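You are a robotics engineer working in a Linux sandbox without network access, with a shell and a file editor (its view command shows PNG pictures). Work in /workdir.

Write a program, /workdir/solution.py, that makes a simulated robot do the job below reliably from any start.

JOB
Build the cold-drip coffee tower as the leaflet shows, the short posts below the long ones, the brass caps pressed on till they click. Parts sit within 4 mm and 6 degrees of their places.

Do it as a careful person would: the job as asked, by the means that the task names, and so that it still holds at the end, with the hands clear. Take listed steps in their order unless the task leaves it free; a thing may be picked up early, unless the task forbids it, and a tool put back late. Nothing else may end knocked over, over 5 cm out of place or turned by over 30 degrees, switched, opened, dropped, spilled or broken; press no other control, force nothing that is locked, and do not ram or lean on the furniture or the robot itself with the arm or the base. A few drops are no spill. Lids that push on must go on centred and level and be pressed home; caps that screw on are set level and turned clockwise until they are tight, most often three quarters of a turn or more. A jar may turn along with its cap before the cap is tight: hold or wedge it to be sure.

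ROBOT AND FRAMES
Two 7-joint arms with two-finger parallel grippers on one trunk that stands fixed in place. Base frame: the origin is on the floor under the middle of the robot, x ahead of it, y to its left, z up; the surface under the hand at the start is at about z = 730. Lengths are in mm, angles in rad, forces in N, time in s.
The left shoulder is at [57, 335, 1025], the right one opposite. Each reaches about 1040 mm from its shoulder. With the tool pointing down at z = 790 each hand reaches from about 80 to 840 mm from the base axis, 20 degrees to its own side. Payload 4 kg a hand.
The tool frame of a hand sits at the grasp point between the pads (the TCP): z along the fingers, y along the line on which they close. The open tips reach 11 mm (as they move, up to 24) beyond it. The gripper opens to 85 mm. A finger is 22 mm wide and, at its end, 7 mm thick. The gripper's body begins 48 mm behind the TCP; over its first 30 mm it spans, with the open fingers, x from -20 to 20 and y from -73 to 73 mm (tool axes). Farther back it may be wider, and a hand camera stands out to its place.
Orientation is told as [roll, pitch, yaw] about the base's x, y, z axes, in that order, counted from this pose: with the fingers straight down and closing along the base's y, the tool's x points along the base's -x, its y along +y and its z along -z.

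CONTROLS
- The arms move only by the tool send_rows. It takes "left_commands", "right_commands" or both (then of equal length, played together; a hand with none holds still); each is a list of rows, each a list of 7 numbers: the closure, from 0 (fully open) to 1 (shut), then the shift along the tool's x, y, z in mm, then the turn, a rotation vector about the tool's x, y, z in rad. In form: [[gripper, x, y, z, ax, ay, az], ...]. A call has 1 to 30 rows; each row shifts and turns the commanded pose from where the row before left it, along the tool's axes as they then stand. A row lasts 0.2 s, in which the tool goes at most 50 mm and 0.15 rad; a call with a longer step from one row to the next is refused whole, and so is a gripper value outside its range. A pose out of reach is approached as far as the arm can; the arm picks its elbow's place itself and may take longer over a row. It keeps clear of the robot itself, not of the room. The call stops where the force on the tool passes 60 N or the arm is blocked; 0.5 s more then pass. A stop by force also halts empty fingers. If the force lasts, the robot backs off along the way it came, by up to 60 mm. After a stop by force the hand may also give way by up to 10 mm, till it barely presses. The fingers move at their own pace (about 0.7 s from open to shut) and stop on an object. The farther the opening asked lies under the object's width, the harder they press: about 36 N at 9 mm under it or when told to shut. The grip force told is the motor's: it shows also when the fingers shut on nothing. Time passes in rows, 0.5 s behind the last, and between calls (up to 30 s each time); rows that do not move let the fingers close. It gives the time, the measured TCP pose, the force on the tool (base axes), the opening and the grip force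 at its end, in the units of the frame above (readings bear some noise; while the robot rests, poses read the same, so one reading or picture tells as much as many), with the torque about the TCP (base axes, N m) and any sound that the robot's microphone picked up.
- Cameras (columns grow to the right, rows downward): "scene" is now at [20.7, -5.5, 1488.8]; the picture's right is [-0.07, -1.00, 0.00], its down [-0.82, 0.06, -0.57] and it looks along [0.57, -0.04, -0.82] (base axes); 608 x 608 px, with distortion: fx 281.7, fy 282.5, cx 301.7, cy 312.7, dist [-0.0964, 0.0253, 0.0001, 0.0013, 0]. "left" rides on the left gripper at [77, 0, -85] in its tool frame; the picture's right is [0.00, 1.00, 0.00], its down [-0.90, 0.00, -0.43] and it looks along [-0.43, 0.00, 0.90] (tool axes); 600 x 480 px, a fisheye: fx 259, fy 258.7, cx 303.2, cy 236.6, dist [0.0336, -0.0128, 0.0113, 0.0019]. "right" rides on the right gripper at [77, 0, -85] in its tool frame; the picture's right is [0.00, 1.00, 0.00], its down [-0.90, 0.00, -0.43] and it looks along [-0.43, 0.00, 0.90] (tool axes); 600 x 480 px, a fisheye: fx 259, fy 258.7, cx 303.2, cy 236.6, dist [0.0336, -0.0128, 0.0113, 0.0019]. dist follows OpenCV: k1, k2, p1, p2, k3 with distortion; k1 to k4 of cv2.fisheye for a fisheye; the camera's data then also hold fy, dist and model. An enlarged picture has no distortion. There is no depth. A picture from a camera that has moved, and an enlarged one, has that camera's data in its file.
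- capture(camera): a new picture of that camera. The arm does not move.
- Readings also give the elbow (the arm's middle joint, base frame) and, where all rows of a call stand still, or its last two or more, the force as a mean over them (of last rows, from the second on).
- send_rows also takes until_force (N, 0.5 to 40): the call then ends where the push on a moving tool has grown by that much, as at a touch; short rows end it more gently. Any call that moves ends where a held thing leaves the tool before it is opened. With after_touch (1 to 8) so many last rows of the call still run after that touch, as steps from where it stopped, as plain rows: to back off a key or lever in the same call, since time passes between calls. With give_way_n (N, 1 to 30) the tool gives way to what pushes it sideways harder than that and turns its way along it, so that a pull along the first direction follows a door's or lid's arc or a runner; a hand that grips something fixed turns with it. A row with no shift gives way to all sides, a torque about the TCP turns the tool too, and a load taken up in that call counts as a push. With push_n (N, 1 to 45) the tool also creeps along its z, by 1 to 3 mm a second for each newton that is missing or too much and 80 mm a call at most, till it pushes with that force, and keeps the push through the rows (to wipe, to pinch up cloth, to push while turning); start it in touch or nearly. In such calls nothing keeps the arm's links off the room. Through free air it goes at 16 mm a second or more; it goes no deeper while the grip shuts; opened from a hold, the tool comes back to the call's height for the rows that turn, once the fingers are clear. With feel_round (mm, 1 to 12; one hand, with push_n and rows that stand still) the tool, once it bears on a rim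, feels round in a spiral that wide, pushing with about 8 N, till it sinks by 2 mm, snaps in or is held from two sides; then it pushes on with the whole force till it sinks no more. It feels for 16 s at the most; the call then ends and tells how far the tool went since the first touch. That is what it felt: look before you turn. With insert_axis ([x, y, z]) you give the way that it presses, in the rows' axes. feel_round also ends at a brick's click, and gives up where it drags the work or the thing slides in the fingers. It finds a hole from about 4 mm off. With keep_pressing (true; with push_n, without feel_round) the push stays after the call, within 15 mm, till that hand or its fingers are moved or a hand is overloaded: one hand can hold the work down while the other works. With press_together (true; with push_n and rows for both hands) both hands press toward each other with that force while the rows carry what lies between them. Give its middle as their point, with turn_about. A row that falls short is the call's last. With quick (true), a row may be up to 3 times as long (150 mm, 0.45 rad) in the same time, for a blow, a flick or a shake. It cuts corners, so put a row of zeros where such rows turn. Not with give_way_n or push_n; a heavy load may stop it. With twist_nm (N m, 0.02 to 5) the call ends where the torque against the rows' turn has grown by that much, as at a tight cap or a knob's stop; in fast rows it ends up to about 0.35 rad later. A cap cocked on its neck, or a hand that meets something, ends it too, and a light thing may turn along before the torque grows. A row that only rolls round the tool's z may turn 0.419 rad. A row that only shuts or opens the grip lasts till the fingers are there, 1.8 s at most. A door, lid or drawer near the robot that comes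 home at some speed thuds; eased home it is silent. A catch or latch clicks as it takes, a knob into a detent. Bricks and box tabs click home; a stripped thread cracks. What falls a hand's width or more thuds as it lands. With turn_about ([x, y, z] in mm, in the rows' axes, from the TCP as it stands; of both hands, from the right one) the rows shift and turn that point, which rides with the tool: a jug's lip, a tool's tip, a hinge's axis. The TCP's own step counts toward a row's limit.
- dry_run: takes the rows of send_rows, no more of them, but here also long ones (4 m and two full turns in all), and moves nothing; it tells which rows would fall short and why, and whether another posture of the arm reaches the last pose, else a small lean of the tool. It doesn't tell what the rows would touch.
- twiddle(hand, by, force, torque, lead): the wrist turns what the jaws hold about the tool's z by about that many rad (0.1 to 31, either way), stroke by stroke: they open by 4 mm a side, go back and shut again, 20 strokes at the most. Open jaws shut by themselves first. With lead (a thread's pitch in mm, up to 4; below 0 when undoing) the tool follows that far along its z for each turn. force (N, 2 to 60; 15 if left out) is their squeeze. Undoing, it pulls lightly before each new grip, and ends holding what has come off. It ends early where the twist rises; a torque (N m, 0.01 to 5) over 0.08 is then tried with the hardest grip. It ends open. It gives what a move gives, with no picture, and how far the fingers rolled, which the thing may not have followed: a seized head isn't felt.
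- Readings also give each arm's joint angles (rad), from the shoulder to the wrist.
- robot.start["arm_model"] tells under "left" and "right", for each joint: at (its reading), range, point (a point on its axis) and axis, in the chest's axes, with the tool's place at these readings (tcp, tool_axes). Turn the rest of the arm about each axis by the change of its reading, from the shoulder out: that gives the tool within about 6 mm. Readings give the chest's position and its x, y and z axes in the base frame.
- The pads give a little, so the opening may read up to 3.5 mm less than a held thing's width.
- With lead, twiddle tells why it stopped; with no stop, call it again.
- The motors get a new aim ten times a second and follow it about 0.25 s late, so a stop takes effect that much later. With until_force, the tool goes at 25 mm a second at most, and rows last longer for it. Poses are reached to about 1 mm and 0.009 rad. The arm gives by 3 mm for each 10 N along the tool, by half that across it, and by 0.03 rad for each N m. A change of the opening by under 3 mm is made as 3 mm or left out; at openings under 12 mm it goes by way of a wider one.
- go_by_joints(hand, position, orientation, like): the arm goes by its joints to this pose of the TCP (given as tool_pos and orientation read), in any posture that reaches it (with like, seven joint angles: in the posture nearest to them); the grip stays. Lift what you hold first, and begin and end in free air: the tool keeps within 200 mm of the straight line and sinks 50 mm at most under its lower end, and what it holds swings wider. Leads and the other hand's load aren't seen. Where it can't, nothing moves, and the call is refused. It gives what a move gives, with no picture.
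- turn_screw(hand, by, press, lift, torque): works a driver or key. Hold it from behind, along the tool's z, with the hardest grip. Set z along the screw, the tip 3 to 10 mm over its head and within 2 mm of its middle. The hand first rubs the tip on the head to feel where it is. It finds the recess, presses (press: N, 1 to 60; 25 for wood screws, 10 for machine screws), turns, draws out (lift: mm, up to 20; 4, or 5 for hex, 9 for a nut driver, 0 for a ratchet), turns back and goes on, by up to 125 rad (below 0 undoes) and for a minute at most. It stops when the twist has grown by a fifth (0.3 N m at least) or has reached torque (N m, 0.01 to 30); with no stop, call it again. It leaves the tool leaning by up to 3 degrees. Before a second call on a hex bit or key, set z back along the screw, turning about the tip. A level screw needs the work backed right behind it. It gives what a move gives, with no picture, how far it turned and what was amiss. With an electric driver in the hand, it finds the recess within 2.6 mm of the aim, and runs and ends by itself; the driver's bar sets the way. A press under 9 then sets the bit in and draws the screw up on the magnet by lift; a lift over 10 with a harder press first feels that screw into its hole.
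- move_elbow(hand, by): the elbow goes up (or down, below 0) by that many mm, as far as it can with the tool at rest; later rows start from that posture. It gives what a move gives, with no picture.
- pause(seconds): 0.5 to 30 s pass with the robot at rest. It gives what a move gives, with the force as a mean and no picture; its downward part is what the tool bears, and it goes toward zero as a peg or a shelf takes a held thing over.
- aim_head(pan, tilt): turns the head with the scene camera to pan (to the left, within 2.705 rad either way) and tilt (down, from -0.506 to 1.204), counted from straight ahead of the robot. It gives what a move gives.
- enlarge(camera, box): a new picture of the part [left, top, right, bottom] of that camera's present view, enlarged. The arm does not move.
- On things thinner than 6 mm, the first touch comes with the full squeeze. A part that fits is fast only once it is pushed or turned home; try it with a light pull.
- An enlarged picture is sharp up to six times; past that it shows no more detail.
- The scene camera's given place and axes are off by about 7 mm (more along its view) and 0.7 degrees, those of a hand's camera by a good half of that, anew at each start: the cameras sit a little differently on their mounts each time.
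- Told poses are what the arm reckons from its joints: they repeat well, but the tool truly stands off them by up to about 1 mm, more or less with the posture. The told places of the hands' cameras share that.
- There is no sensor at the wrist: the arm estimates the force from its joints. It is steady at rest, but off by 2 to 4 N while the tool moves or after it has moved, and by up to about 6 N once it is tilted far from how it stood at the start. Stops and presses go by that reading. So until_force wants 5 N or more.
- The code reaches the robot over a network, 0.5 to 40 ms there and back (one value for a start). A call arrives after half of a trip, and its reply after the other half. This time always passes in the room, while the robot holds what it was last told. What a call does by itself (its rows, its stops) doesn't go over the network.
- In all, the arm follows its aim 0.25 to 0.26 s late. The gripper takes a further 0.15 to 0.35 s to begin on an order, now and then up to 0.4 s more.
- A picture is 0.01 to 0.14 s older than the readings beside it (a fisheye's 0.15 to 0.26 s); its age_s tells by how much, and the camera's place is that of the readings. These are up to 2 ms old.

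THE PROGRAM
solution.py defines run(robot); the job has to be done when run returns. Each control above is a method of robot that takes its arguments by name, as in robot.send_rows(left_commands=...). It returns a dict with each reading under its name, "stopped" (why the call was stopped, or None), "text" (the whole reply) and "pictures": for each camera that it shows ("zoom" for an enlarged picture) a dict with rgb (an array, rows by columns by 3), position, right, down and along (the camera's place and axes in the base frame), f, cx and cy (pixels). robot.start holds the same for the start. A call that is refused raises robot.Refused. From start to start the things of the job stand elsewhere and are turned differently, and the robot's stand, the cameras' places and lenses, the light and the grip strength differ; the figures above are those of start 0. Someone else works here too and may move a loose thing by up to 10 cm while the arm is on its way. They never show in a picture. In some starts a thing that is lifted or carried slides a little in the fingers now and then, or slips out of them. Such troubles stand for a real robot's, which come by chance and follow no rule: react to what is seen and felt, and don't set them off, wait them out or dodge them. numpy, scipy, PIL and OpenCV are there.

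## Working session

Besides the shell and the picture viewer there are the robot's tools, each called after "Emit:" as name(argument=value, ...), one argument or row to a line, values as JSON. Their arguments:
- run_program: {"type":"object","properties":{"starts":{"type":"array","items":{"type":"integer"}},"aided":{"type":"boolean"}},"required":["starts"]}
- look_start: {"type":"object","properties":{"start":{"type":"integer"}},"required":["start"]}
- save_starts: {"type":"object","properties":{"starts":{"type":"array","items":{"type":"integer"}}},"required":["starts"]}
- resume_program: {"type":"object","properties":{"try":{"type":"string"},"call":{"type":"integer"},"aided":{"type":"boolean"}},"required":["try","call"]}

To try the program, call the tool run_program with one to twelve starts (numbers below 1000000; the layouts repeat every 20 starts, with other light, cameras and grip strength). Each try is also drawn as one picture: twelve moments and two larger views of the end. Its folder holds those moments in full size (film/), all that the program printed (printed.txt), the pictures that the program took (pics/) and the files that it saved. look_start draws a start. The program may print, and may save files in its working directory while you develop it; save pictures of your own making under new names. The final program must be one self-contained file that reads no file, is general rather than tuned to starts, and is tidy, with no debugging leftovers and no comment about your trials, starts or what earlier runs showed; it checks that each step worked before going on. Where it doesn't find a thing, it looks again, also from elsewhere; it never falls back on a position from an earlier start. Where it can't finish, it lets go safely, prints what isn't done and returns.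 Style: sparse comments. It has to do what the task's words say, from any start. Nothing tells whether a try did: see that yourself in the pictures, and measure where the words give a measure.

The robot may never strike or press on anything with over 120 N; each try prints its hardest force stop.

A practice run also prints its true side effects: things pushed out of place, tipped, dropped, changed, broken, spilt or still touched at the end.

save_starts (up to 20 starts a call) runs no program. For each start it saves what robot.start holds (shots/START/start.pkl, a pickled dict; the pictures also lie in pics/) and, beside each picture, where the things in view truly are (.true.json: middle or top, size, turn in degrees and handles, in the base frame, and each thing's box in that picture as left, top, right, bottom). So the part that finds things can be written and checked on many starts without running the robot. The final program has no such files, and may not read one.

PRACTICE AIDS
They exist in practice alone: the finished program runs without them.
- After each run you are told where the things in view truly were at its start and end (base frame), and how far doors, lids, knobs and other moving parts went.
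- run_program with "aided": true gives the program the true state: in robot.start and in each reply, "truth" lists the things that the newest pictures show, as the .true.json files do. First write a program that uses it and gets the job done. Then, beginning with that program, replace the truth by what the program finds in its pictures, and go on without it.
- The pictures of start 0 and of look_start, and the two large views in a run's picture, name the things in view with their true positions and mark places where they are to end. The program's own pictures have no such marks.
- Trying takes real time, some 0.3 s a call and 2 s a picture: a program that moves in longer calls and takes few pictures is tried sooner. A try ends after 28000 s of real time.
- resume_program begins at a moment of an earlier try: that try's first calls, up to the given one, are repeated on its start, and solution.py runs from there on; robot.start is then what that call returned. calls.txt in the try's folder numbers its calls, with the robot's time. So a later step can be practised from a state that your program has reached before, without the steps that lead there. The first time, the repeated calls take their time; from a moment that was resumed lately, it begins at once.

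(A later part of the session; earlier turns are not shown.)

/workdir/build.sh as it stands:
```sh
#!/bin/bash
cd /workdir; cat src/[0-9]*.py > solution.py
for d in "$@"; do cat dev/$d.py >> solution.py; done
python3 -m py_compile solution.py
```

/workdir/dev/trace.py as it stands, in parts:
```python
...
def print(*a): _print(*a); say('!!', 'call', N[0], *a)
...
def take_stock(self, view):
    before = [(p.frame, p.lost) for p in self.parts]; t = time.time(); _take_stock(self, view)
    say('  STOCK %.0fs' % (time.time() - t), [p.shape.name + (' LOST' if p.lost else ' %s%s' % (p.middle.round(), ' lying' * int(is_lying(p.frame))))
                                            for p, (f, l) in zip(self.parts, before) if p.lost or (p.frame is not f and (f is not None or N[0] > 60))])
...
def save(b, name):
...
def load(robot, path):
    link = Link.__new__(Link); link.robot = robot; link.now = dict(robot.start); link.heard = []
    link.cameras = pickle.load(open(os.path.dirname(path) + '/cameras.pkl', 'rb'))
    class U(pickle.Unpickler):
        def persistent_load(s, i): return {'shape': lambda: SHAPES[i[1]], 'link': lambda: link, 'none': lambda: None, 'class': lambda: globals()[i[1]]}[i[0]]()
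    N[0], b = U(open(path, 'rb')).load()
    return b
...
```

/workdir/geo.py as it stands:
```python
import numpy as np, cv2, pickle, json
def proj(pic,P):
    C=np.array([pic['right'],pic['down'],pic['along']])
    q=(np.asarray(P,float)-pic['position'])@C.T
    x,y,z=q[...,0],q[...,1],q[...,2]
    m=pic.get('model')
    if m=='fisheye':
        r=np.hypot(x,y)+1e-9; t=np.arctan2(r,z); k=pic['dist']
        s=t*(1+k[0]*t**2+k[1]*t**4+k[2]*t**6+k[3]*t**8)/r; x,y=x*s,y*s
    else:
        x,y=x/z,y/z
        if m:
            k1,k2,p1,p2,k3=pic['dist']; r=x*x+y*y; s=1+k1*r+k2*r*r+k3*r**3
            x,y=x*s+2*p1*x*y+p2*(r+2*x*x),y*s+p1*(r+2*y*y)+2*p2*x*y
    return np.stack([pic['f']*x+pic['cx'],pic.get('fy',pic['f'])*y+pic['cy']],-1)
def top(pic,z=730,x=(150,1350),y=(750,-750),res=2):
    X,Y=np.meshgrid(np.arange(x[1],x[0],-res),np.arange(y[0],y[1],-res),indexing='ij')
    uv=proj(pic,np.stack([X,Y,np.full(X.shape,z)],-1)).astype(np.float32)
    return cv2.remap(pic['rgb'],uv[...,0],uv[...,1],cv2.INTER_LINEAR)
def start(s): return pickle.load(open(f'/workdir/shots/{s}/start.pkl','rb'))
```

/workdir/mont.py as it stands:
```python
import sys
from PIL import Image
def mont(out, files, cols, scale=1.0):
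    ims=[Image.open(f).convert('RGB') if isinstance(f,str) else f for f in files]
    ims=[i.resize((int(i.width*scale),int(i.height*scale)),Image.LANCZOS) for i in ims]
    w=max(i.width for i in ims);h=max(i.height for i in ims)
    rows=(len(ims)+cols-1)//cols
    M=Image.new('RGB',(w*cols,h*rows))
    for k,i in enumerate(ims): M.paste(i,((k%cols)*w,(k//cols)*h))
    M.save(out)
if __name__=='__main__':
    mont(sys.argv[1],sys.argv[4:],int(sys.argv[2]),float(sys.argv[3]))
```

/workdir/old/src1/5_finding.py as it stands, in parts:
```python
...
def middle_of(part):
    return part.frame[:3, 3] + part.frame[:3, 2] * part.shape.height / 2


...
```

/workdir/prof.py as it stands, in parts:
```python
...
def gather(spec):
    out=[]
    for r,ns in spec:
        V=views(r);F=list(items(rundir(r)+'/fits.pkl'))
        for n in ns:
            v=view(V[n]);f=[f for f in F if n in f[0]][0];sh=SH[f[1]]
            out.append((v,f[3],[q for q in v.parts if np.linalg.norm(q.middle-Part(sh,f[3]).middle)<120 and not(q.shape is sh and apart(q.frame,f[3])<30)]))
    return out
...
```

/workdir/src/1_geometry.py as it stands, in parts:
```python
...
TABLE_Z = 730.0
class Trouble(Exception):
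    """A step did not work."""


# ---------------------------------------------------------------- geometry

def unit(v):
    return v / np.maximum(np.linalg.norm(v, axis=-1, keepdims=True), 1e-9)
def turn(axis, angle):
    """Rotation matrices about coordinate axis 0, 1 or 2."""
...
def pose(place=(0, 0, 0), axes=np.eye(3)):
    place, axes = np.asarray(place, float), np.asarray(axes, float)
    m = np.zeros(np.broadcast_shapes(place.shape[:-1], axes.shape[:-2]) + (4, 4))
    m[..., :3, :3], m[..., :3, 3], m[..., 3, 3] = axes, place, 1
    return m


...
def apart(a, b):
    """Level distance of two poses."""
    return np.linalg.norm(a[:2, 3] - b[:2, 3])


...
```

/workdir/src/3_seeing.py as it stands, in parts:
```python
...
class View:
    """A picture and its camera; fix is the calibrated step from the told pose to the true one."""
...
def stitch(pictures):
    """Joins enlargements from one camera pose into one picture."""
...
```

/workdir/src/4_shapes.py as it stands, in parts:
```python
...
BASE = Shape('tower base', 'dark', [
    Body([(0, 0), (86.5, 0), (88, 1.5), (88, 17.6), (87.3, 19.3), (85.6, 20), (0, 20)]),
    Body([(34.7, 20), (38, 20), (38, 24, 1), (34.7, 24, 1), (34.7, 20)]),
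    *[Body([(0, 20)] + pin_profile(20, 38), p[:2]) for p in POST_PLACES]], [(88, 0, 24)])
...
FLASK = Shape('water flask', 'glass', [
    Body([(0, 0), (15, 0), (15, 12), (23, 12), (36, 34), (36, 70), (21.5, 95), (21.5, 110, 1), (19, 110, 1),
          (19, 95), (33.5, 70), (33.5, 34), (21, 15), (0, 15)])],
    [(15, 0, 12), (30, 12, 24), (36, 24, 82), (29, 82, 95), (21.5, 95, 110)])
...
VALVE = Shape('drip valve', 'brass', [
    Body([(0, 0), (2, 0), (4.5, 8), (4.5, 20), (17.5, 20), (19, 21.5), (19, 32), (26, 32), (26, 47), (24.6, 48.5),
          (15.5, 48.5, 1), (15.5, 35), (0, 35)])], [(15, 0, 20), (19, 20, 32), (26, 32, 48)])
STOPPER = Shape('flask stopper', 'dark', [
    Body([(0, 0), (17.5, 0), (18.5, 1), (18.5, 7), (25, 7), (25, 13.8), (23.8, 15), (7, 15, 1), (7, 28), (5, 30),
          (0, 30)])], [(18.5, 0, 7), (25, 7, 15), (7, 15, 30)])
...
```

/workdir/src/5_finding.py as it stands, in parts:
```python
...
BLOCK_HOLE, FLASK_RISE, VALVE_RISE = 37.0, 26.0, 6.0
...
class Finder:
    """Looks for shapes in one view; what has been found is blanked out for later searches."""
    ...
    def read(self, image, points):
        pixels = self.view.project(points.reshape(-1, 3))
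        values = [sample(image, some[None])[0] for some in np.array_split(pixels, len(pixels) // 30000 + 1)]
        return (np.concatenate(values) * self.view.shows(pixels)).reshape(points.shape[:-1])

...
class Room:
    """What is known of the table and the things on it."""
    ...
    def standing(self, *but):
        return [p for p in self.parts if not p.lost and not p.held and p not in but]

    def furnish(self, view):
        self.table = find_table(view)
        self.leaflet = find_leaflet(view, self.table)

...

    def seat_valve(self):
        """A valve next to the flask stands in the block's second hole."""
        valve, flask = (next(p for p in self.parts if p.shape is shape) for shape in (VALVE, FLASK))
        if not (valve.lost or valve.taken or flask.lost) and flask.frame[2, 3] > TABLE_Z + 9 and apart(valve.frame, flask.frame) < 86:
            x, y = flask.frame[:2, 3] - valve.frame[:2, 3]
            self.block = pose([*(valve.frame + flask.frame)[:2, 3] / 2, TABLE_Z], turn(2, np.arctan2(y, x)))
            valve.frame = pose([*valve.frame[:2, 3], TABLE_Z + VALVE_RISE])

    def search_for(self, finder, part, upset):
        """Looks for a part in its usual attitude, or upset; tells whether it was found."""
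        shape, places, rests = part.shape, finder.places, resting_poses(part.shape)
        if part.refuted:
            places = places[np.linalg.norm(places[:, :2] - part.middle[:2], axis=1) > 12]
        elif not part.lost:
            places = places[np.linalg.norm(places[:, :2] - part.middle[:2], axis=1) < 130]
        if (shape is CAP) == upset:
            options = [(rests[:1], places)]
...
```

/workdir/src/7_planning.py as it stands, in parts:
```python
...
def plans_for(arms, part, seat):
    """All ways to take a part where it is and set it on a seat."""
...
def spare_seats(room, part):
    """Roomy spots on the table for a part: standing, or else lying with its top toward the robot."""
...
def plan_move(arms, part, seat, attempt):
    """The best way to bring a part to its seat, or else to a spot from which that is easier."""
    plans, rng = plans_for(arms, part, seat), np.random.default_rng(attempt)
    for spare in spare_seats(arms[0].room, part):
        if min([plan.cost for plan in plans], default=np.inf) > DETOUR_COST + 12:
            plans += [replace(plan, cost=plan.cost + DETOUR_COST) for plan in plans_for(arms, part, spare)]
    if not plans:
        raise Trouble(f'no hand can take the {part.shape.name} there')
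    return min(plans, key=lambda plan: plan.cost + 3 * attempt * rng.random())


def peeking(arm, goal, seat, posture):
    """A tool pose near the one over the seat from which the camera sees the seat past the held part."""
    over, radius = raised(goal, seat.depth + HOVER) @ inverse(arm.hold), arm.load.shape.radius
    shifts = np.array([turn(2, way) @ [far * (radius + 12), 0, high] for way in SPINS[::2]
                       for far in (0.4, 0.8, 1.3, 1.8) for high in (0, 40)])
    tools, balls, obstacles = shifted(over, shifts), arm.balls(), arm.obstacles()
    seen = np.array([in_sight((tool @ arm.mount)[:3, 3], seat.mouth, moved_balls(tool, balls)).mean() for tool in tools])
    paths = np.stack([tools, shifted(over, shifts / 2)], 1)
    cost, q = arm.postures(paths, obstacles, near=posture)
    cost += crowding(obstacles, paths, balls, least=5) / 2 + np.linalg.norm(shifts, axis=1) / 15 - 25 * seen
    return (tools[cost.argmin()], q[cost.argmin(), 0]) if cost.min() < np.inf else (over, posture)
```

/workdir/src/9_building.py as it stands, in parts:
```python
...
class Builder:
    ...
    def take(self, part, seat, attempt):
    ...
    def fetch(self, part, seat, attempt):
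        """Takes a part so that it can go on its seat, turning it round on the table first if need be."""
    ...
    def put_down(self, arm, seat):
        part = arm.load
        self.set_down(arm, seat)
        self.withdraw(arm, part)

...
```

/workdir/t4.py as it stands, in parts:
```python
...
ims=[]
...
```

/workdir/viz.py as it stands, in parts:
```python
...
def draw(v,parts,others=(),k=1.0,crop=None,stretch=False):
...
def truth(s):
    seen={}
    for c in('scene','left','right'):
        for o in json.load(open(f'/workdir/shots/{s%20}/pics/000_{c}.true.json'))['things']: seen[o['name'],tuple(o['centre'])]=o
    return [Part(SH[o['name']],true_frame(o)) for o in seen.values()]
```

```bash
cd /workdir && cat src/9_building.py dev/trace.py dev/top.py
```

```text
# ---------------------------------------------------------------- building

@dataclass
class Step:
    shape: Shape
    height: float           # of the part's foot over the table
    depth: float            # how far it goes into or over what takes it
    takers: list            # the steps whose parts take it; BASE for the base
    post: int = None        # which of the three post places it has


STEPS = [Step(CARAFE, 20, 4, [BASE]), *[Step(SHORT_POST, 20, 18, [BASE], k) for k in range(3)],
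         Step(SHELF, 120, 28, [1, 2, 3]), Step(CYLINDER, 120, 12, [4]), Step(FILTER, 137, 73, [5]),
         *[Step(LONG_POST, 132, 16, [1 + k], k) for k in range(3)],
         Step(SHELF, 272, 28, [7, 8, 9]), *[Step(CAP, 284, 16, [7 + k], k) for k in range(3)],
         Step(VALVE, 252, 32, [10]), Step(FLASK, 288, 12, [14]), Step(STOPPER, 391, 7, [15])]
ATTEMPTS = 7


class Builder:
    def __init__(self, robot):
        self.link, self.room = Link(robot), Room()
        self.arms = left, right = [Arm(self.link, name, self.room) for name in ('left', 'right')]
        left.other, right.other = right, left
        self.surveyor = Surveyor(self.link, self.room, self.arms)
        self.built, self.post_places, self.origin = {BASE: self.room.base}, None, None
        self.done = 0

    # ---- taking

    def approach(self, part, seat, attempt):
        """Brings a hand before the part, measures the part from there and gives the plan that holds."""
        for _ in range(4):
            plan, planned = plan_move(self.arms, part, seat, attempt), part.frame
            arm = plan.arm
            arm.travel(plan.posture)
            arm.open_to(plan.grip.opening)
            frame, fit = locate(part, arm.look(surround(part, 25)), 15, self.room.standing(part))
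            self.confirm(part, frame, fit)
            if np.linalg.norm(rotation_between(planned, frame)) < 0.25 \
                    and taking(arm, part, plan.grip, plan.on_part[None])[0][0] < plan.taking_cost + 5:
                return plan
        raise Trouble(f'the {part.shape.name} looks different from each side')

    @staticmethod
    def confirm(part, frame, fit):
        if fit < part.shape.convincing:
            part.lost = part.refuted = True
            raise Trouble(f'the {part.shape.name} is not where it was')
        part.frame = frame

    def take(self, part, seat, attempt):
        plan = self.approach(part, seat, attempt)
        arm, grip = plan.arm, plan.grip
        try:
            arm.move(backed(part.frame @ plan.on_part, 25))
            self.confirm(part, *settle(part, arm.look(surround(part, 8)), 3, self.room.standing(part)))
            if not arm.glide(part.frame @ plan.on_part, 6, until_force=8):
                raise Trouble(f'the hand met something on its way to the {part.shape.name}')
            arm.open_to(0)
            view = arm.look(surround(part, 8))
            if abs(arm.gap - grip.width) > 6:
                raise Trouble(f'the fingers did not close on the {part.shape.name}')
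        except Trouble:
            arm.open_to(grip.opening)
            arm.glide(backed(arm.aim, LEAVE_BACK))
            raise
        arm.load, arm.grip, arm.hold = part, grip, inverse(view.tool) @ part.frame
        part.held, part.taken, self.origin = True, True, table_seat(part.frame)
        self.check_hold(arm, view)
        arm.move(raised(arm.aim, LIFT), 8)
        self.check_hold(arm, arm.look(surround(part, 12, arm.tool @ arm.hold)))
        return plan

    def fetch(self, part, seat, attempt):
        """Takes a part so that it can go on its seat, turning it round on the table first if need be."""
        for _ in range(3):
            plan = self.take(part, seat, attempt)
            if plan.seat is seat:
                return plan.arm
            self.put_down(plan.arm, plan.seat)
        raise Trouble(f'the {part.shape.name} cannot be taken so that it goes on its seat')

    @staticmethod
    def check_hold(arm, view):
        """Measures how the part sits in the fingers; tells whether it has slid."""
        shape, believed, closing = arm.load.shape, view.tool @ arm.hold, view.tool[:3, 1]
        pinch = carry(view.tool, UP[None] * (tip_reach(arm.gap) - arm.grip.depth))[0]
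        level = pose(pinch, turn(2, np.arctan2(-closing[0], closing[1])))
        twist, in_pads = 0.02 * (shape is SHELF), level_grid(14, 1)[:, [0, 2, 1]] @ level[:3, :3].T
        kept = refine(shape, believed, view, (1.5, 1, 0, 0.005, 0.01, twist), level)
        tilts = level @ pose(axes=turn(1, np.arange(-5, 6) * 0.04)) @ inverse(level) @ kept[0]
        sunk = refine(shape, search(shape, [believed], in_pads, view, 1), view, (2, 1, 2, 0.005, 0.01, twist), level)
        swung = refine(shape, search(shape, tilts, in_pads, view, 1), view, (2, 1, 2, 0.01, 0.04, twist), level)
        best = np.argmax([kept[1], sunk[1] - 0.06, swung[1] - 0.12])
        arm.hold = inverse(view.tool) @ (kept, sunk, swung)[best][0]
        return best > 0

    # ---- setting down

    def aim_at(self, arm, view, goal, seat):
        """The goal, moved by as much as the view shows the takers to stand off their places."""
        held, offsets, missed = Part(arm.load.shape, view.tool @ arm.hold), [], False
        for taker, nominal in seat.takers:
            others = [*self.room.standing(taker), held]
            if len(outline(taker.shape, taker.frame, view, others)[0]) >= 30:
                frame = search(taker.shape, [taker.frame], level_grid(5, 1), view, 1, others)
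                frame, fit = refine(taker.shape, frame, view, (1, 1, 0, 0, 0, 0.01 * (taker.shape is BASE)), others=others)
                if fit < 0.6 * taker.shape.convincing:
                    missed = True
                else:
                    taker.frame = frame
                    offsets.append(frame[:3, 3] - nominal[:3, 3] if len(seat.takers) > 1
                                   else (frame @ inverse(nominal) @ goal - goal)[:3, 3])
        if missed and not offsets:
            raise Trouble(f'the seat of the {held.shape.name} is not where it was')
        return shifted(goal, np.mean(offsets, 0) * [1, 1, 0]) if offsets else goal

    def line_up(self, arm, seat):
        """Holds the part just over its seat, and gives the pose that it is to reach."""
        part = arm.load
        for _ in range(4):
            cost, q, spins = placing(arm, part, arm.grip, arm.hold, seat)
            k = (cost + 0.5 * np.abs(q - arm.q).max(1)).argsort()[0]
            if not np.isfinite(cost[k]):
                break
            goal = seat.frame @ spun(spins[k])
            tool, posture = peeking(arm, goal, seat, q[k])
            arm.travel(posture, tool)
            view = arm.look(np.vstack([surround(part, 6, arm.tool @ arm.hold), *[seat.mouth + d for d in level_grid(20, 20)]]))
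            if self.check_hold(arm, view):
                continue
            goal = self.aim_at(arm, view, goal, seat)
            arm.move(raised(goal, seat.depth + HOVER) @ inverse(arm.hold))
            arm.jump(raised(goal, seat.depth + 6) @ inverse(arm.hold), arm.q)
            if not self.check_hold(arm, arm.look(surround(part, 10, arm.tool @ arm.hold))):
                return goal
            arm.move(raised(arm.aim, HOVER))
        raise Trouble(f'the {part.shape.name} does not sit in the fingers as it should')

    def set_down(self, arm, seat):
        part, goal = arm.load, self.line_up(arm, seat)

        def height_left():
            return (arm.tool @ arm.hold)[2, 3] - goal[2, 3]

        arm.glide(raised(goal, -6) @ inverse(arm.hold), 4, until_force=12)
        if height_left() > (4 if part.shape is CAP else 2.5):
            arm.rows(np.zeros((2, 6)), push_n=10, feel_round=4, insert_axis=(-arm.tool[2, :3]).tolist())
            arm.aim = arm.tool
        arm.relax()
        if height_left() > 4:
            arm.glide(raised(arm.aim, seat.depth + HOVER - height_left()), 8)
            raise Trouble(f'the {part.shape.name} stuck on the way to its seat')
        part.frame, part.held, arm.load = goal, False, None
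        arm.open_to(arm.grip.opening)

    def withdraw(self, arm, part):
        """Backs the hand away from a part that it has let go, and checks that the part stays."""
        arm.glide(backed(arm.aim, LEAVE_BACK), 10)
        view, others = arm.look(surround(part, 10)), self.room.standing(part)
        frame, fit = refine(part.shape, part.frame, view, (1, 1, 0, 0, 0, 0.01 * (part.shape is SHELF)), others=others)
        self.confirm(part, frame, 2 * fit)

    def press_home(self, arm, cap):
        """Presses on a cap with the side of the shut fingers till it clicks."""
        axes, start = arm.aim[:3, :3], arm.aim
        side = -axes[:, 0] * np.sign(axes[2, 0])
        on_top = pose(cap.frame[:3, 3] + (CAP.height + 0.5) * UP - 11 * side - (tip_reach(0) - 14) * axes[:, 2], axes)
        arm.move(raised(start, CAP.height + 4))
        arm.opening = 0
        arm.move(raised(on_top, 6), 4)
        for force in (30, 40):
            if not self.has_clicked():
                arm.glide(raised(on_top, -force), 2.5, until_force=force)
                arm.relax()
        arm.glide(raised(on_top, 10))
        return self.has_clicked()

    def has_clicked(self):
        sounds = [sound for sound in self.link.heard if sound in ('snap', 'click', 'pop')]
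        return bool(sounds) and sounds[-1] != 'pop'

    def put_down(self, arm, seat):
        part = arm.load
        self.set_down(arm, seat)
        self.withdraw(arm, part)

    # ---- the steps

    def nominal(self, number):
        """Where a step's part belongs, given the base as it now stands."""
        if number is BASE:
            return self.room.base.frame
        step = STEPS[number]
        return self.room.base.frame @ pose(UP * step.height + (0 if step.post is None else self.post_places[step.post]))

    def seat_for(self, number):
        step, frame = STEPS[number], self.nominal(number)
        on_pins = step.shape is SHELF or step.post is not None
        rim = circle(5 if on_pins else step.shape.hull[0][0], step.depth, 8)[0]
        mouth = np.vstack([rim + place for place in POST_PLACES]) if step.shape is SHELF else rim
        return Seat(frame, step.depth, [(self.built[k], self.nominal(k)) for k in step.takers], carry(frame, mouth))

    def choose(self, shape, attempt):
        """A loose part of this shape: one that was dropped, or else the farthest, comes first."""
        loose = [p for p in self.room.parts if p.shape is shape and not p.built]
        if all(p.lost for p in loose):
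            self.surveyor.seek(loose[:1])
        found = sorted([p for p in loose if not p.lost], key=lambda p: (not p.taken, -p.frame[0, 3]))
        return found[attempt // 3 % len(found)]

    def holder(self):
        return next((arm for arm in self.arms if arm.load), None)

    def do_step(self, number, attempt):
        if attempt:
            self.recover(attempt)
        seat = self.seat_for(number)
        arm = self.holder() or self.fetch(self.choose(STEPS[number].shape, attempt), seat, attempt)
        part, self.link.heard = arm.load, []
        self.set_down(arm, seat)
        clicked = part.shape is not CAP or self.press_home(arm, part)
        self.withdraw(arm, part)
        if not clicked:
            raise Trouble('the cap did not click')
        part.built, self.built[number] = True, part

    def recover(self, attempt):
        """Lets things come to rest and looks at the table and the tower again."""
        self.link.call('pause', seconds=1.5)
        for arm in self.arms:
            with suppress(Trouble):
                arm.check_load()
        self.surveyor.survey([self.room.base])
        if self.holder():
            if attempt % 3 == 0:
                self.put_down(self.holder(), self.origin)
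            self.surveyor.measure_base()

    def get_ready(self, attempt):
        for arm in self.arms if self.room.table is None else ():
            arm.jump(forward(arm.side, arm.rest)[0], arm.rest)
        self.surveyor.get_ready()
        self.post_places = POST_PLACES[np.argsort(-carry(self.room.base.frame, POST_PLACES)[:, 0])]
        with suppress(Trouble):
            self.surveyor.seek(self.room.parts)

    def build(self):
        persist(self.get_ready)
        while self.done < len(STEPS):
            persist(partial(self.do_step, self.done))
            self.done += 1

    def stand_clear(self):
        """Puts back what a hand still holds and takes the hands away."""
        for arm in self.arms:
            with suppress(Trouble):
                if arm.load:
                    self.put_down(arm, self.origin)
            with suppress(Trouble):
                arm.park()


def persist(action):
    """Tries an action till it works, telling it how many attempts have failed."""
    for attempt in range(ATTEMPTS):
        try:
            return action(attempt)
        except Trouble as trouble:
            print(f'Trouble: {trouble}.')
    raise Trouble(f'{ATTEMPTS} attempts at a step failed')


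def run(robot):
    builder = Builder(robot)
    try:
        builder.build()
        print('The tower is built.')
    except Trouble as trouble:
        print(f'Stopped: {trouble}. Not in place:', ', '.join(step.shape.name for step in STEPS[builder.done:]))
    builder.stand_clear()


# ================= development harness
import pickle, sys, traceback, os
np.set_printoptions(precision=1, suppress=True, linewidth=200)
cv2.setNumThreads(1)
SPENT = {}; T0 = time.time()
LOG = open('log.txt', 'w'); N = [0]; WORLD = []; TRUTH = [[]]; B = [None]; QUIET = [0]
def say(*a): _print(*a, file=LOG, flush=True)
_print = print
def print(*a): _print(*a); say('!!', 'call', N[0], *a)
def watch(truth):
    things = truth['things'] if isinstance(truth, dict) else truth
    TRUTH[0] = things
    held = [a for a in B[0].arms if a.load] if B[0] else []
    for o in things:
        c = np.array(o['centre'], float)
        if any(a.load.shape.name == o['name'] and np.linalg.norm(a.tool[:3, 3] - c) < 110 for a in held): continue
        d = [np.linalg.norm(c - w) for n, w in WORLD if n == o['name']]
        if not d or min(d) > 3:
            WORLD.append((o['name'], c))
            if d and N[0] > 15: say('    TRUE new place #%d' % N[0], o['name'], c, 'tilt', o.get('tilt'), 'from nearest %.0f' % min(d))
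def true_error(shape, frame):
    m = Part(shape, frame).middle; os_ = [o for o in TRUTH[0] if o['name'] == shape.name]
    if not os_: return ''
    o = min(os_, key=lambda o: np.linalg.norm(m - o['centre']))
    return 'ERR %s tilt %s/%.0f' % (m - o['centre'], o.get('tilt'), np.degrees(np.arccos(np.clip(frame[2, 2], -1, 1))))
_call = Link.call
def call(self, control, **k):
    t0 = time.time(); r = _call(self, control, **k); N[0] += 1; SPENT[control] = SPENT.get(control, 0) + np.array([1, time.time() - t0])
    if r.get('truth') and control in ('capture', 'enlarge'):
        try: watch(r['truth'])
        except Exception as e: say('watch failed', e, str(r['truth'])[:300])
    if 'feel_round' in k or 'push_n' in k: say('   ', r['text'].split('\nclock')[0][:420])
    extra = [l for l in r['text'].split('\n') if 'heard' in l]
    if control in ('send_rows', 'go_by_joints'):
        h = k.get('hand') or ('left' if 'left_commands' in k else 'right')
        rows = k.get(h + '_commands'); opts = {a: b for a, b in k.items() if a not in ('hand', 'position', 'orientation', 'like', 'insert_axis') and 'commands' not in a}
        say('  #%d t%.0f' % (N[0], r['clock']), h[0], ('rows%d %s %s' % (len(rows), np.sum(rows, 0)[1:4].round(1), list(opts.values()) or '')) if rows else 'joints',
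            'at', np.array(r[h + '_tool_pos']), 'F', np.array(r[h + '_ft_force']).round(), 'gap', r[h + '_finger_gap'], 'g%.0f' % r[h + '_grasp_force'], ('STOP ' + r['stopped'].split('): ')[-1][:70]) if r['stopped'] else '', extra or '')
    elif extra: say('  #%d' % N[0], control, extra)
    return r
Link.call = call
def keep(v, room, **more):
    v.n = N[0]; p = dict(v.picture); p['rgb'] = cv2.imencode('.jpg', np.uint8(p['rgb']), [cv2.IMWRITE_JPEG_QUALITY, 90])[1]
    with open('views.pkl', 'ab') as f:
        pickle.dump(dict(n=N[0], pic=p, balls=np.float32(v.balls), parts=[(q.shape.name, q.frame) for q in room.standing()], truth=TRUTH[0], **more), f)
    return v
_look = Arm.look
def look(self, *a, **k):
    v = _look(self, *a, **k)
    return keep(v, self.room, arm=self.name, fix=self.fix, tool=v.tool, gap=self.gap, load=self.load and self.load.shape.name, hold=self.hold)
Arm.look = look
_scene_view = Surveyor.scene_view
def scene_view(self):
    v = keep(_scene_view(self), self.room, arm='scene', fix=self.scene_fix, tool=None, gap=0, load=None, hold=None); say('  SCENE', v.n); return v
Surveyor.scene_view = scene_view
_take_stock = Room.take_stock
def take_stock(self, view):
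    before = [(p.frame, p.lost) for p in self.parts]; t = time.time(); _take_stock(self, view)
    say('  STOCK %.0fs' % (time.time() - t), [p.shape.name + (' LOST' if p.lost else ' %s%s' % (p.middle.round(), ' lying' * int(is_lying(p.frame))))
                                            for p, (f, l) in zip(self.parts, before) if p.lost or (p.frame is not f and (f is not None or N[0] > 60))])
Room.take_stock = take_stock
def note(view, shape, frame, f, fit, tag='fit'):
    say('    ' + tag, getattr(view, 'n', 0), shape.name, f[:3, 3], 'moved', f[:3, 3] - frame[:3, 3], 'rot', np.degrees(frame[:3, :3] @ rotation_between(frame, f)), fit if isinstance(fit, str) else '%.2f' % fit, true_error(shape, f))
    with open('fits.pkl', 'ab') as g: pickle.dump(([getattr(view, 'n', 0)], shape.name, frame, f, fit), g)
FITS = []
_refine = refine
def refine(shape, frame, view, *a, **k):
    f, fit = _refine(shape, frame, view, *a, **k); FITS.append(fit)
    if not QUIET[0]: note(view, shape, frame, f, fit)
    return f, fit
def quiet(fn):
    def g(part, view, *a, **k):
        QUIET[0] += 1; f, fit = fn(part, view, *a, **k); QUIET[0] -= 1
        if not QUIET[0]: note(view, part.shape, part.frame, f, fit, fn.__name__)
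        return f, fit
    return g
settle, locate = quiet(settle), quiet(locate)
_check_hold = Builder.check_hold
def check_hold(self, arm, view):
    before = view.tool @ arm.hold; QUIET[0] += 1; FITS.clear(); r = _check_hold(arm, view); QUIET[0] -= 1
    note(view, arm.load.shape, before, view.tool @ arm.hold, ' '.join('%.2f' % f for f in FITS), 'SLID' if r else 'hold'); return r
Builder.check_hold = check_hold
_set_down = Builder.set_down
def set_down(self, arm, seat):
    p = arm.load; _set_down(self, arm, seat); say('  SEATED', p.shape.name, 'left %.1f' % ((arm.tool @ arm.hold)[2, 3] - p.frame[2, 3]), 'off nominal', (p.frame - seat.frame)[:2, 3])
Builder.set_down = set_down
_calibrate = calibrate
def calibrate(*a):
    r = _calibrate(*a); say('CAL', r[0][:3], np.degrees(r[0][3:]), 'err %.2f' % r[2], len(a[0]), [(p.shape.name, f[:2, 3], round(float(np.degrees(yaw_of(f))), 1)) for p, f in r[1].items()]); return r
_plan_move = plan_move
def plan_move(arms, part, *a, **k):
    t = time.time(); p = _plan_move(arms, part, *a, **k); T = part.frame @ p.on_part
    say('PLAN', part.shape.name, part.frame[:3, 3].round(), p.arm.name, 'cost %.1f w%d lean %d head %d' % (p.cost, p.grip.width, round(np.degrees(np.arccos(-p.on_part[2, 2]))), np.degrees(np.arctan2(T[1, 2], T[0, 2]))), '%.0fs' % (time.time() - t))
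    return p
SHAPES = {s.name: s for s in (BASE, SHELF, SHORT_POST, LONG_POST, CARAFE, CYLINDER, FLASK, FILTER, VALVE, STOPPER, CAP)}
def save(b, name):
    class P(pickle.Pickler):
        def persistent_id(s, o):
            if isinstance(o, Shape): return ('shape', o.name)
            if o is b.link: return ('link', 0)
            if isinstance(o, View) or (isinstance(o, dict) and 'rgb' in o): return ('none', 0)
            if isinstance(o, type) and globals().get(o.__name__) is o and o.__module__ == Part.__module__: return ('class', o.__name__)
    with open('state_%s.pkl' % name, 'wb') as f: P(f).dump((N[0], b))
    say('STATE', name, 'call', N[0], 'real %.0f' % (time.time() - T0))
def load(robot, path):
    link = Link.__new__(Link); link.robot = robot; link.now = dict(robot.start); link.heard = []
    link.cameras = pickle.load(open(os.path.dirname(path) + '/cameras.pkl', 'rb'))
    class U(pickle.Unpickler):
        def persistent_load(s, i): return {'shape': lambda: SHAPES[i[1]], 'link': lambda: link, 'none': lambda: None, 'class': lambda: globals()[i[1]]}[i[0]]()
    N[0], b = U(open(path, 'rb')).load()
    return b
_do_step = Builder.do_step
def do_step(self, number, attempt):
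    save(self, '%d%s' % (number, '_%d' % attempt if attempt else '')); return _do_step(self, number, attempt)
Builder.do_step = do_step
def resumed(robot): return None
_run, _Builder = run, Builder
def run(robot):
    b = resumed(robot)
    if b:
        b.get_ready = lambda attempt: b.__dict__.pop('get_ready')
    b = B[0] = b or _Builder(robot)
    pickle.dump({k: dict(p, rgb=np.zeros_like(p['rgb'][..., :3]) + 9) for k, p in b.link.cameras.items()}, open('cameras.pkl', 'wb'))
    _Builder.__new__ = staticmethod(lambda c, *a: b if a else object.__new__(c)); _Builder.__init__ = lambda s, r: None
    try: _run(robot)
    except Exception: traceback.print_exc(file=sys.stdout); traceback.print_exc(file=LOG)
    say('END real %.0f' % (time.time() - T0), 'clock', b.link.now.get('clock'), {k: v.round().tolist() for k, v in SPENT.items()})
def resumed(robot):
    b = load(robot, '/workdir/runs/012_start0/state_11.pkl')
    b.surveyor = Surveyor(b.link, b.room, b.arms); b.surveyor.scene_fix = b.scene_fix
    b.built[BASE] = b.room.base; b.done = 11
    return b
```

```bash
cd /workdir && cat t4.py t5.py t10.py; ls runs; python3 - <<'E'
import json,glob
for n in range(20):
    f=glob.glob(f'shots/{n}/pics/*scene*.true.json')[0]
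    d=json.load(open(f)); th=d['things'] if isinstance(d,dict) else d
    print(n,[(o['name'],[round(x) for x in o['centre']], o.get('turn')) for o in th if o['name'] in('drip valve','water flask') or 'block' in o['name'] or 'stand' in o['name']])
E
```

```text
from viz import *
import time,sys
ims=[]
for s in range(10):
    log=pickle.load(open(f'runs/007_start{s}/log.pkl','rb'))
    R=Room();R.furnish(View(log[0],np.zeros(6)));t=time.time()
    v=View(stitch(log[1:]),np.zeros(6));R.take_stock(v);tr=truth(s);t1=time.time()-t
    b=[p for p in tr if p.shape is BASE][0];off=b.frame[:3,3]-R.base.frame[:3,3]
    out=[]
    for p in tr:
        c=[q for q in R.standing() if q.shape is p.shape]
        if not c: out.append(p.shape.name+' missing');continue
        q=min(c,key=lambda q:np.linalg.norm(middle_of(q)+off-middle_of(p)));d=np.linalg.norm(middle_of(q)+off-middle_of(p))
        dy=(np.degrees(yaw_of(q.frame)-yaw_of(p.frame))+60)%120-60 if p.shape in(BASE,SHELF) else np.degrees(np.arccos(np.clip(p.frame[:3,2]@q.frame[:3,2],-1,1)))
        if d>12 or abs(dy)>4: out.append('%s d%d a%d'%(p.shape.name,d,dy))
    fr=[p.frame for p in R.parts];t=time.time();R.take_stock(v)
    print(s,len(R.standing()),out,'again',[p.shape.name for p,f in zip(R.parts,fr) if p.frame is not f or not p.seen],round(t1),round(time.time()-t))
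    im=np.array(draw(v,R.standing(),stretch=True))
    for F,h,z in((R.block,BLOCK_HALF,38),(R.rack,RACK_HALF,14)):
        cv2.polylines(im,[v.project(carry(F,np.array([[1,1,1],[1,-1,1],[-1,-1,1],[-1,1,1]])*[*h[:2],z])).astype(np.int32)],True,(255,255,0),2)
    ims.append(Image.fromarray(im).crop((0,150,1676,900)))
mont('my/a.png',[ims[i] for i in(0,4,5,6,7,8)],2,.55)
"""planner test on true layouts; caps tried in both directions"""
from viz import *
import time,sys,solution as S
from geo import start
cv2.setNumThreads(1)
class Rb:
    def __init__(s,k): s.start=start(k)
def setup(s):
    b=Builder(Rb(s));R=b.room;lg=f'runs/007_start{s}/log.pkl'
    R.furnish(View(pickle.load(open(lg,'rb'))[0] if s<10 else b.link.cameras['scene'],np.zeros(6)))
    for t in truth(s):
        p=next(p for p in R.parts if p.shape is t.shape and p.lost);R.put(p,t.frame)
    b.post_places=POST_PLACES[np.argsort(-carry(R.base.frame,POST_PLACES)[:,0])]
    return b
if __name__=='__main__':
  for s in map(int,sys.argv[1:]):
    b=setup(s);R=b.room;out=[]
    for n,st in enumerate(STEPS):
        seat=b.seat_for(n);c=[p for p in R.parts if p.shape is st.shape and not p.built];ok=[p for p in c if not p.lost]
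        p=b.choose(st.shape,0) if ok else c[0]
        for flip in ((0,np.pi) if st.shape is CAP else (0,)) if ok else ():
            p.frame=p.turned(flip);f0=p.frame;txt=''
            try:
                for _ in range(3):
                    pl=plan_move(b.arms,p,seat,0);txt+='%s%.0f/%d'%(pl.arm.name[0],pl.cost,round(np.degrees(np.arccos(-pl.on_part[2,2]))))
                    if pl.seat is seat: break
                    p.frame=pl.seat.frame;txt+='>'
            except Trouble as e: txt+='NONE'
            out.append(st.shape.name.split()[-1][:4]+':'+txt);p.frame=f0
        p.frame,p.built,p.lost=seat.frame,True,False;b.built[n]=p
    print(s,' '.join(out),flush=True)
from t5 import *
b=setup(15);R=b.room
print(R.table[0][:3,3],R.table[1],np.degrees(yaw_of(R.table[0])))
for p in R.standing():
    if p.shape in(VALVE,FLASK,BASE,STOPPER): print(p.shape.name,p.frame[:3,3])
v=[p for p in R.parts if p.shape is VALVE][0]
for p in R.parts:
    if p.shape not in(VALVE,FLASK,BASE,STOPPER): p.lost=True
arm=b.arms[1];g=GRIPS[VALVE][0];ob=arm.obstacles(v,top=False)
for lean in (5,15,25,35,45):
  for spin in (np.pi,0):
    t=v.frame@spun(SPINS)@g.tool(lean,spin)
    paths=np.stack([backed(t,80),backed(t,26),t,raised(t,20),raised(t,60)],1)
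    c,q=arm.postures(paths[:,[0,2,4]],ob);cl=ob.hand_clearance(paths,hand_balls(g.opening)).min(1)
    print(lean,int(spin),' '.join(('%3.0f'%x if np.isfinite(y) else '(%.0f)'%x) if x>-3 else '  .' for x,y in zip(cl,c)))
001_start0
003_start0
004_start0
005_start0
006_start0
007_start0
007_start1
007_start2
007_start3
007_start4
007_start5
007_start6
007_start7
007_start8
007_start9
008_start0
009_start0
010_start0
011_start0
012_start0
013_start0
0 [('drip valve', [506, -307, 754], None), ('water flask', [687, -415, 811], None)]
1 [('drip valve', [541, -418, 754], None), ('water flask', [717, -417, 811], None)]
2 [('drip valve', [572, -483, 754], None), ('water flask', [688, -412, 811], None)]
3 [('drip valve', [516, -391, 754], None), ('water flask', [683, -371, 811], None)]
4 [('drip valve', [658, -440, 760], None), ('water flask', [731, -451, 811], None)]
5 [('drip valve', [453, -415, 760], None), ('water flask', [526, -405, 811], None)]
6 [('drip valve', [617, -401, 754], None), ('water flask', [858, -338, 811], None)]
7 [('drip valve', [599, -403, 760], None), ('water flask', [673, -400, 811], None)]
8 [('drip valve', [546, -410, 760], None), ('water flask', [615, -384, 811], None)]
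9 [('drip valve', [651, -450, 760], None), ('water flask', [725, -452, 811], None)]
10 [('drip valve', [446, -367, 754], None), ('water flask', [637, -465, 811], None)]
11 [('drip valve', [689, -395, 760], None), ('water flask', [763, -401, 811], None)]
12 [('drip valve', [735, -376, 754], None), ('water flask', [636, -369, 811], None)]
13 [('drip valve', [530, -372, 754], None), ('water flask', [781, -412, 811], None)]
14 [('drip valve', [639, -367, 760], None), ('water flask', [705, -400, 811], None)]
15 [('drip valve', [735, -441, 754], None), ('water flask', [737, -365, 811], None)]
16 [('drip valve', [583, -390, 760], None), ('water flask', [654, -368, 811], None)]
17 [('drip valve', [462, -405, 760], None), ('water flask', [536, -402, 811], None)]
18 [('drip valve', [483, -493, 754], None), ('water flask', [643, -475, 811], None)]
19 [('drip valve', [582, -379, 760], None), ('water flask', [656, -380, 811], None)]
```

```bash
cd /workdir && ./build.sh && python3 t10.py; cat shots/15/pics/*scene*.true.json | head -c 3000; ls shots/15/pics; cat viz.py
```

```text
[816.13302627   5.86666322 730.        ] [365.0238944  478.18198771] 0.6437457203865046
tower base [687.  10. 730.]
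drip valve [ 735. -441.  730.]
flask stopper [ 543. -339.  730.]
water flask [ 737. -365.  756.]
5 3   .   .   .   .   .   .   .   .   .   .   .   .   .   .   .   .   .   .   .   .   .   .   .   .
5 0   .   .   .   .   .   .   .   .   .   .   .   .   .   .   .   .   .   .   .   .   .   .   .   .
15 3   .   .   .   .   .   .   .   .   .   .   .   .   .   .   .   .   .   .   .   .   .   .   .   .
15 0   .   .   .   .   .   .   .   .   .   .   .   .   .   .   .   .   .   .   .   .   .   .   .   .
25 3   .   .   .   .   .   .   .   .   .   .   .   .   .   .   .   .   .   .   .   .   .   .   .   .
25 0   .   .   .   .   .   .   .   .   .   .   .   .   .   .   .   .   .   .   .   .   .   .   .   .
35 3   .   .   .   .   .   .   .   .   .   .   .   .   .   .   .   .   .   .   .   .   .   .   .   .
35 0   .   .   .   .   .   .   .   .   .   .   .   .   .   .   .   .   .   .   .   .   .   .   .   .
45 3   .   .   .   .   .   .   .   .   .   .   .   .   .   .   .   .   .   .   .   .   .   .   .   .
45 0   .   .   .   .   .   .   .   .   .   .   .   .   .   .   .   .   .   .   .   .   .   .   .   .
{"time_s": 0.0, "things": [{"name": "tower base", "centre": [687.0, 10.0, 749.0], "size": [176.0, 176.0, 38.0], "yaw": -91.0, "tilt": 0, "foot_top_z": [730.0, 768.0], "box": [268, 281, 329, 330]}, {"name": "glass carafe", "centre": [522.0, -34.0, 773.0], "size": [68.0, 68.0, 86.0], "yaw": -116.0, "tilt": 0, "foot_top_z": [730.0, 816.0], "box": [302, 326, 328, 365]}, {"name": "short post", "centre": [541.0, 289.0, 808.0], "size": [20.0, 20.0, 128.0], "yaw": -91.0, "tilt": 0, "foot_top_z": [744.0, 872.0], "box": [179, 314, 198, 348]}, {"name": "short post", "centre": [540.0, 230.0, 808.0], "size": [20.0, 20.0, 128.0], "yaw": -91.0, "tilt": 0, "foot_top_z": [744.0, 872.0], "box": [203, 314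, 219, 348]}, {"name": "short post", "centre": [538.0, 170.0, 808.0], "size": [20.0, 20.0, 128.0], "yaw": -91.0, "tilt": 0, "foot_top_z": [744.0, 872.0], "box": [228, 314, 242, 349]}, {"name": "round shelf", "centre": [781.0, 222.0, 736.0], "size": [170.0, 170.0, 12.0], "yaw": -78.0, "tilt": 0, "foot_top_z": [730.0, 742.0], "box": [204, 263, 258, 305]}, {"name": "long post", "centre": [601.0, 288.0, 828.0], "size": [20.0, 20.0, 168.0], "yaw": -91.0, "tilt": 0, "foot_top_z": [744.0, 912.0], "box": [180, 284, 202, 330]}, {"name": "long post", "centre": [600.0, 228.0, 828.0], "size": [20.0, 20.0, 168.0], "yaw": -91.0, "tilt": 0, "foot_top_z": [744.0, 912.0], "box": [205, 285, 224, 330]}, {"name": "long post", "centre": [598.0, 168.0, 828.0], "size": [20.0, 20.0, 168.0], "yaw": -91.0, "tilt": 0, "foot_top_z": [744.0, 912.0], "box": [229, 284, 244, 331]}, {"name": "round shelf", "centre": [720.0, -205.0, 736.0], "size": [170.0, 170.0, 12.0], "yaw": -115.0, "tilt": 0, "foot_top_z": [730.0, 742.0], "box": [342, 275, 400, 320]}, {"name": "glass cylinder", "centre": [524.0, -136.0, 775.0], "size": [54.0, 54.0, 90.0], "yaw": 54.0, "tilt": 0, "foot_top_z": [730.0, 820.0], "box": [344, 325, 368, 359]}, {"name": "coffee filter", "centre": [548.0, -241.0, 772.0], "size": [46.0, 46.0, 85.0], "yaw": 117.0, "tilt": 0, "foot_top_z": [730.0, 815.0], "box": [382, 325, 400, 353]}, {"name": "drip valve", "centre": [735.0, -441.0, 754.0], "size": [52.0, 52.0, 48.0], "yaw": 178.0, "tilt": 0, "foot_top_z": [730.0, 778.0], "box": [440, 278, 459, 295]}, {"name": "water flask", "centre": [737.0, -365.0, 811.0], "size": [72.0, 72.0, 110.0], "yaw": -90.0, "tilt": 0, "foot_top_z": [756.0, 866.0], "box": [414, 255, 443, 291]}, {"name": "flask stopper", "centre": [543.0, -339.0, 745.0], "size": [50.0, 50.0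, 30.0], "yaw": 124.0, "tilt": 0, "foot_top_z": [730.0, 760.0], "box": [419, 336, 438, 352]}, {"name": "brass cap", "centre": [511.0, 403.0, 739.0], "size": [19.0, 19.0, 27.0], "yaw": -56.0, "tilt": 90, "foot_top_z": [730.0, 749.0], "box": [146, 349, 157, 359]}]}000_left.json
000_left.png
000_left.true.json
000_right.json
000_right.png
000_right.true.json
000_scene.json
000_scene.png
000_scene.true.json
from solution import *
from PIL import Image
from mont import mont
def draw(v,parts,others=(),k=1.0,crop=None,stretch=False):
    im=v.picture['rgb'].astype(float)
    if stretch:
        lo,hi=np.percentile(im,[1,99]);im=(im-lo)/(hi-lo)*255
    im=cv2.resize(np.clip(im,0,255).astype(np.uint8),None,fx=k,fy=k,interpolation=cv2.INTER_CUBIC);U=[]
    for p in parts:
        pts,t=outline(p.shape,p.frame,v,[o for o in others if o is not p])
        for u in (v.project(carry(p.frame,pts))+.5)*k: cv2.circle(im,tuple(u.astype(int)),1,(255,0,255),-1);U.append(u)
    im=Image.fromarray(im)
    if crop and U:
        c=(np.min(U,0)+np.max(U,0))/2;h=max(np.ptp(U,axis=0).max()/2*1.15,40)
        im=im.crop((int(c[0]-h),int(c[1]-h),int(c[0]+h),int(c[1]+h))).resize((crop,crop),Image.LANCZOS)
    return im
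import json,pickle
SH={s.name:s for s in(BASE,SHELF,SHORT_POST,LONG_POST,CARAFE,CYLINDER,FLASK,FILTER,VALVE,STOPPER,CAP)}
def true_frame(o):
    sh=SH[o['name']]
    if o['tilt']<5: return pose([*o['centre'][:2],o['foot_top_z'][0]],turn(2,np.radians(o['yaw']+90)))
    A=turn(2,np.radians(o['yaw']))@turn(1,np.radians(o['tilt']));return pose(o['centre']-A[:,2]*sh.height/2,A)
def truth(s):
    seen={}
    for c in('scene','left','right'):
        for o in json.load(open(f'/workdir/shots/{s%20}/pics/000_{c}.true.json'))['things']: seen[o['name'],tuple(o['centre'])]=o
    return [Part(SH[o['name']],true_frame(o)) for o in seen.values()]
```

```bash
cd /workdir && python3 - <<'E'
import re
p='src/5_finding.py';s=open(p).read()
a=s.index('    def seat_valve');b=s.index('    def search_for')
s=s[:a]+'''    def seat_valve(self):
        """A valve at the block's second hole stands in it, and shows better how the block lies."""
        valve, flask = (next(p for p in self.parts if p.shape is shape) for shape in (VALVE, FLASK))
        if self.block is None or valve.lost or valve.taken or flask.lost or flask.taken:
            return
        if apart(valve.frame, self.block @ pose([-BLOCK_HOLE, 0, 0])) < 35:
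            x, y = flask.frame[:2, 3] - valve.frame[:2, 3]
            self.block = pose([*(valve.frame + flask.frame)[:2, 3] / 2, TABLE_Z], turn(2, np.arctan2(y, x)))
            valve.frame = pose([*valve.frame[:2, 3], TABLE_Z + VALVE_RISE])

'''+s[b:]
open(p,'w').write(s)

p='src/1_geometry.py';s=open(p).read()
s=s.replace('''    """A step did not work."""
''','''    """A step did not work."""


class Cornered(Trouble):
    """No hand can get at a part."""
''')
open(p,'w').write(s)

p='src/7_planning.py';s=open(p).read()
s=s.replace("raise Trouble(f'no hand can take the","raise Cornered(f'no hand can take the")
s=s.replace('''def peeking(''','''def blocking(arms, part, seat):
    """The loose neighbour without which a cornered part can be taken."""
    loose = [p for p in arms[0].room.standing(part) if p.shape is not BASE and not p.built]
    loose.sort(key=lambda p: np.linalg.norm(p.middle - part.middle))
    for neighbour in loose[:4]:
        neighbour.lost = True
        plans = plans_for(arms, part, seat)
        neighbour.lost = False
        if plans:
            return neighbour
    return loose[0] if loose else part


def peeking(''')
open(p,'w').write(s)

p='src/9_building.py';s=open(p).read()
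a=s.index('    def fetch');b=s.index('    @staticmethod\n    def check_hold')
s=s[:a]+'''    def fetch(self, part, seat, attempt, may_clear=True):
        """Takes a part so that it can go on its seat; if need be, moves a neighbour or turns the part round first."""
        for _ in range(4):
            try:
                plan = self.take(part, seat, attempt)
            except Cornered:
                if not may_clear:
                    raise
                self.set_aside(blocking(self.arms, part, seat), attempt)
                continue
            if plan.seat is seat:
                return plan.arm
            self.put_down(plan.arm, plan.seat)
        raise Trouble(f'the {part.shape.name} cannot be taken so that it goes on its seat')

    def set_aside(self, part, attempt):
        for spare in spare_seats(self.room, part):
            with suppress(Cornered):
                return self.put_down(self.fetch(part, spare, attempt, may_clear=False), spare)
        raise Trouble(f'the {part.shape.name} is in the way and cannot be moved')

'''+s[b:]
open(p,'w').write(s)

p='t4.py';s=open(p).read()
s=s.replace('middle_of(q)','q.middle').replace('middle_of(p)','p.middle').replace('not p.seen','p.lost').replace('range(10)','map(int,sys.argv[1:])').replace("mont('my/a.png',[ims[i] for i in(0,4,5,6,7,8)],2,.55)","")
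s=s.replace("    fr=[p.frame","    out.append('valve z%d'%[p for p in R.parts if p.shape is VALVE][0].frame[2,3]);fr=[p.frame").replace("ims=[]","ims=[];cv2.setNumThreads(1)")
open(p,'w').write(s)
E
./build.sh && (timeout 500 python3 t4.py 0 1 2 3 4 & timeout 500 python3 t4.py 5 6 7 8 9; wait)
```

```text
0 18 ['brass cap d3 a10', 'valve z730'] again [] 13 1
1 17 ['flask stopper missing', 'brass cap d1 a4', 'valve z730'] again ['flask stopper'] 12 1
2 18 ['valve z730'] again [] 11 1
3 18 ['brass cap d2 a11', 'valve z730'] again [] 11 1
4 18 ['brass cap d9 a179', 'valve z736'] again ['drip valve'] 11 1
5 18 ['brass cap d6 a7', 'valve z736'] again ['drip valve'] 13 1
6 18 ['brass cap d6 a179', 'valve z730'] again [] 11 1
7 18 ['brass cap d1 a179', 'valve z736'] again ['drip valve'] 13 1
8 18 ['brass cap d14 a5', 'valve z736'] again ['drip valve'] 10 1
9 18 ['valve z736'] again ['drip valve'] 11 1
```

```bash
cd /workdir && cat > t11.py <<'E'
from viz import *
import sys,solution as S
cv2.setNumThreads(1)
for s in map(int,sys.argv[1:]):
    log=pickle.load(open(f'runs/007_start{s}/log.pkl','rb'))
    R=Room();R.furnish(View(log[0],np.zeros(6)))
    v=View(stitch(log[1:]),np.zeros(6));out=[]
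    _b=Finder.best
    def best(self,shape,*a):
        r=_b(self,shape,*a);out.append('%s %.2f'%(shape.name.split()[-1][:4],r[0]));return r
    Finder.best=best;R.take_stock(v);Finder.best=_b
    print(s,' '.join(out),flush=True)
    if s==1:
        t=[p for p in truth(s) if p.shape is STOPPER];draw(v,t,k=2,crop=500,stretch=True).save('my/a.png')
E
(python3 t11.py 0 1 2 3 4 & python3 t11.py 5 6 7 8 9; wait)
```

```text
0 post 0.44 post 0.47 post 0.54 post 0.50 post 0.54 post 0.65 base 0.68 shel 0.58 shel 0.45 valv 0.72 filt 0.49 stop 0.59 flas 0.30 flas 0.27 cyli 0.34 cara 0.24 cap 0.79 cap 0.75 cap 0.68
5 post 0.67 post 0.66 post 0.65 post 0.64 post 0.64 post 0.58 base 0.75 shel 0.62 shel 0.49 valv 0.84 filt 0.54 stop 0.77 flas 0.47 flas 0.47 cyli 0.53 cara 0.36 cap 0.83 cap 0.74 cap 0.72
1 post 0.53 post 0.54 post 0.61 post 0.62 post 0.57 post 0.69 base 0.70 shel 0.65 shel 0.47 valv 0.72 filt 0.61 stop 0.32 flas 0.41 flas 0.44 cyli 0.38 cara 0.29 cap 0.83 cap 0.79 cap 0.79
6 post 0.56 post 0.59 post 0.60 post 0.64 post 0.58 post 0.65 base 0.52 shel 0.76 shel 0.33 valv 0.75 filt 0.63 stop 0.65 flas 0.38 flas 0.35 cyli 0.44 cara 0.27 cap 0.85 cap 0.77 cap 0.74
2 post 0.60 post 0.58 post 0.62 post 0.60 post 0.62 post 0.64 base 0.71 shel 0.56 shel 0.40 valv 0.77 filt 0.54 stop 0.62 flas 0.36 flas 0.31 cyli 0.43 cara 0.30 cap 0.82 cap 0.74 cap 0.65
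7 post 0.66 post 0.62 post 0.60 post 0.57 post 0.56 post 0.60 base 0.73 shel 0.58 shel 0.48 valv 0.66 filt 0.61 stop 0.53 flas 0.34 flas 0.36 cyli 0.39 cara 0.24 cap 0.73 cap 0.73 cap 0.69
3 post 0.52 post 0.52 post 0.56 post 0.46 post 0.56 post 0.56 base 0.50 shel 0.56 shel 0.43 valv 0.58 filt 0.52 stop 0.54 flas 0.32 flas 0.29 cyli 0.30 cara 0.19 cap 0.74 cap 0.70 cap 0.58
8 post 0.54 post 0.61 post 0.71 post 0.62 post 0.66 post 0.66 base 0.70 shel 0.68 shel 0.49 valv 0.78 filt 0.64 stop 0.66 flas 0.40 flas 0.37 cyli 0.34 cara 0.26 cap 0.82 cap 0.80 cap 0.71
4 post 0.55 post 0.60 post 0.59 post 0.52 post 0.63 post 0.58 base 0.59 shel 0.56 shel 0.47 valv 0.62 filt 0.51 stop 0.56 flas 0.28 flas 0.30 cyli 0.32 cara 0.22 cap 0.74 cap 0.69 cap 0.68
9 post 0.55 post 0.55 post 0.60 post 0.52 post 0.60 post 0.67 base 0.67 shel 0.74 shel 0.52 valv 0.67 filt 0.67 stop 0.61 flas 0.45 flas 0.39 cyli 0.53 cara 0.33 cap 0.85 cap 0.77 cap 0.72
```

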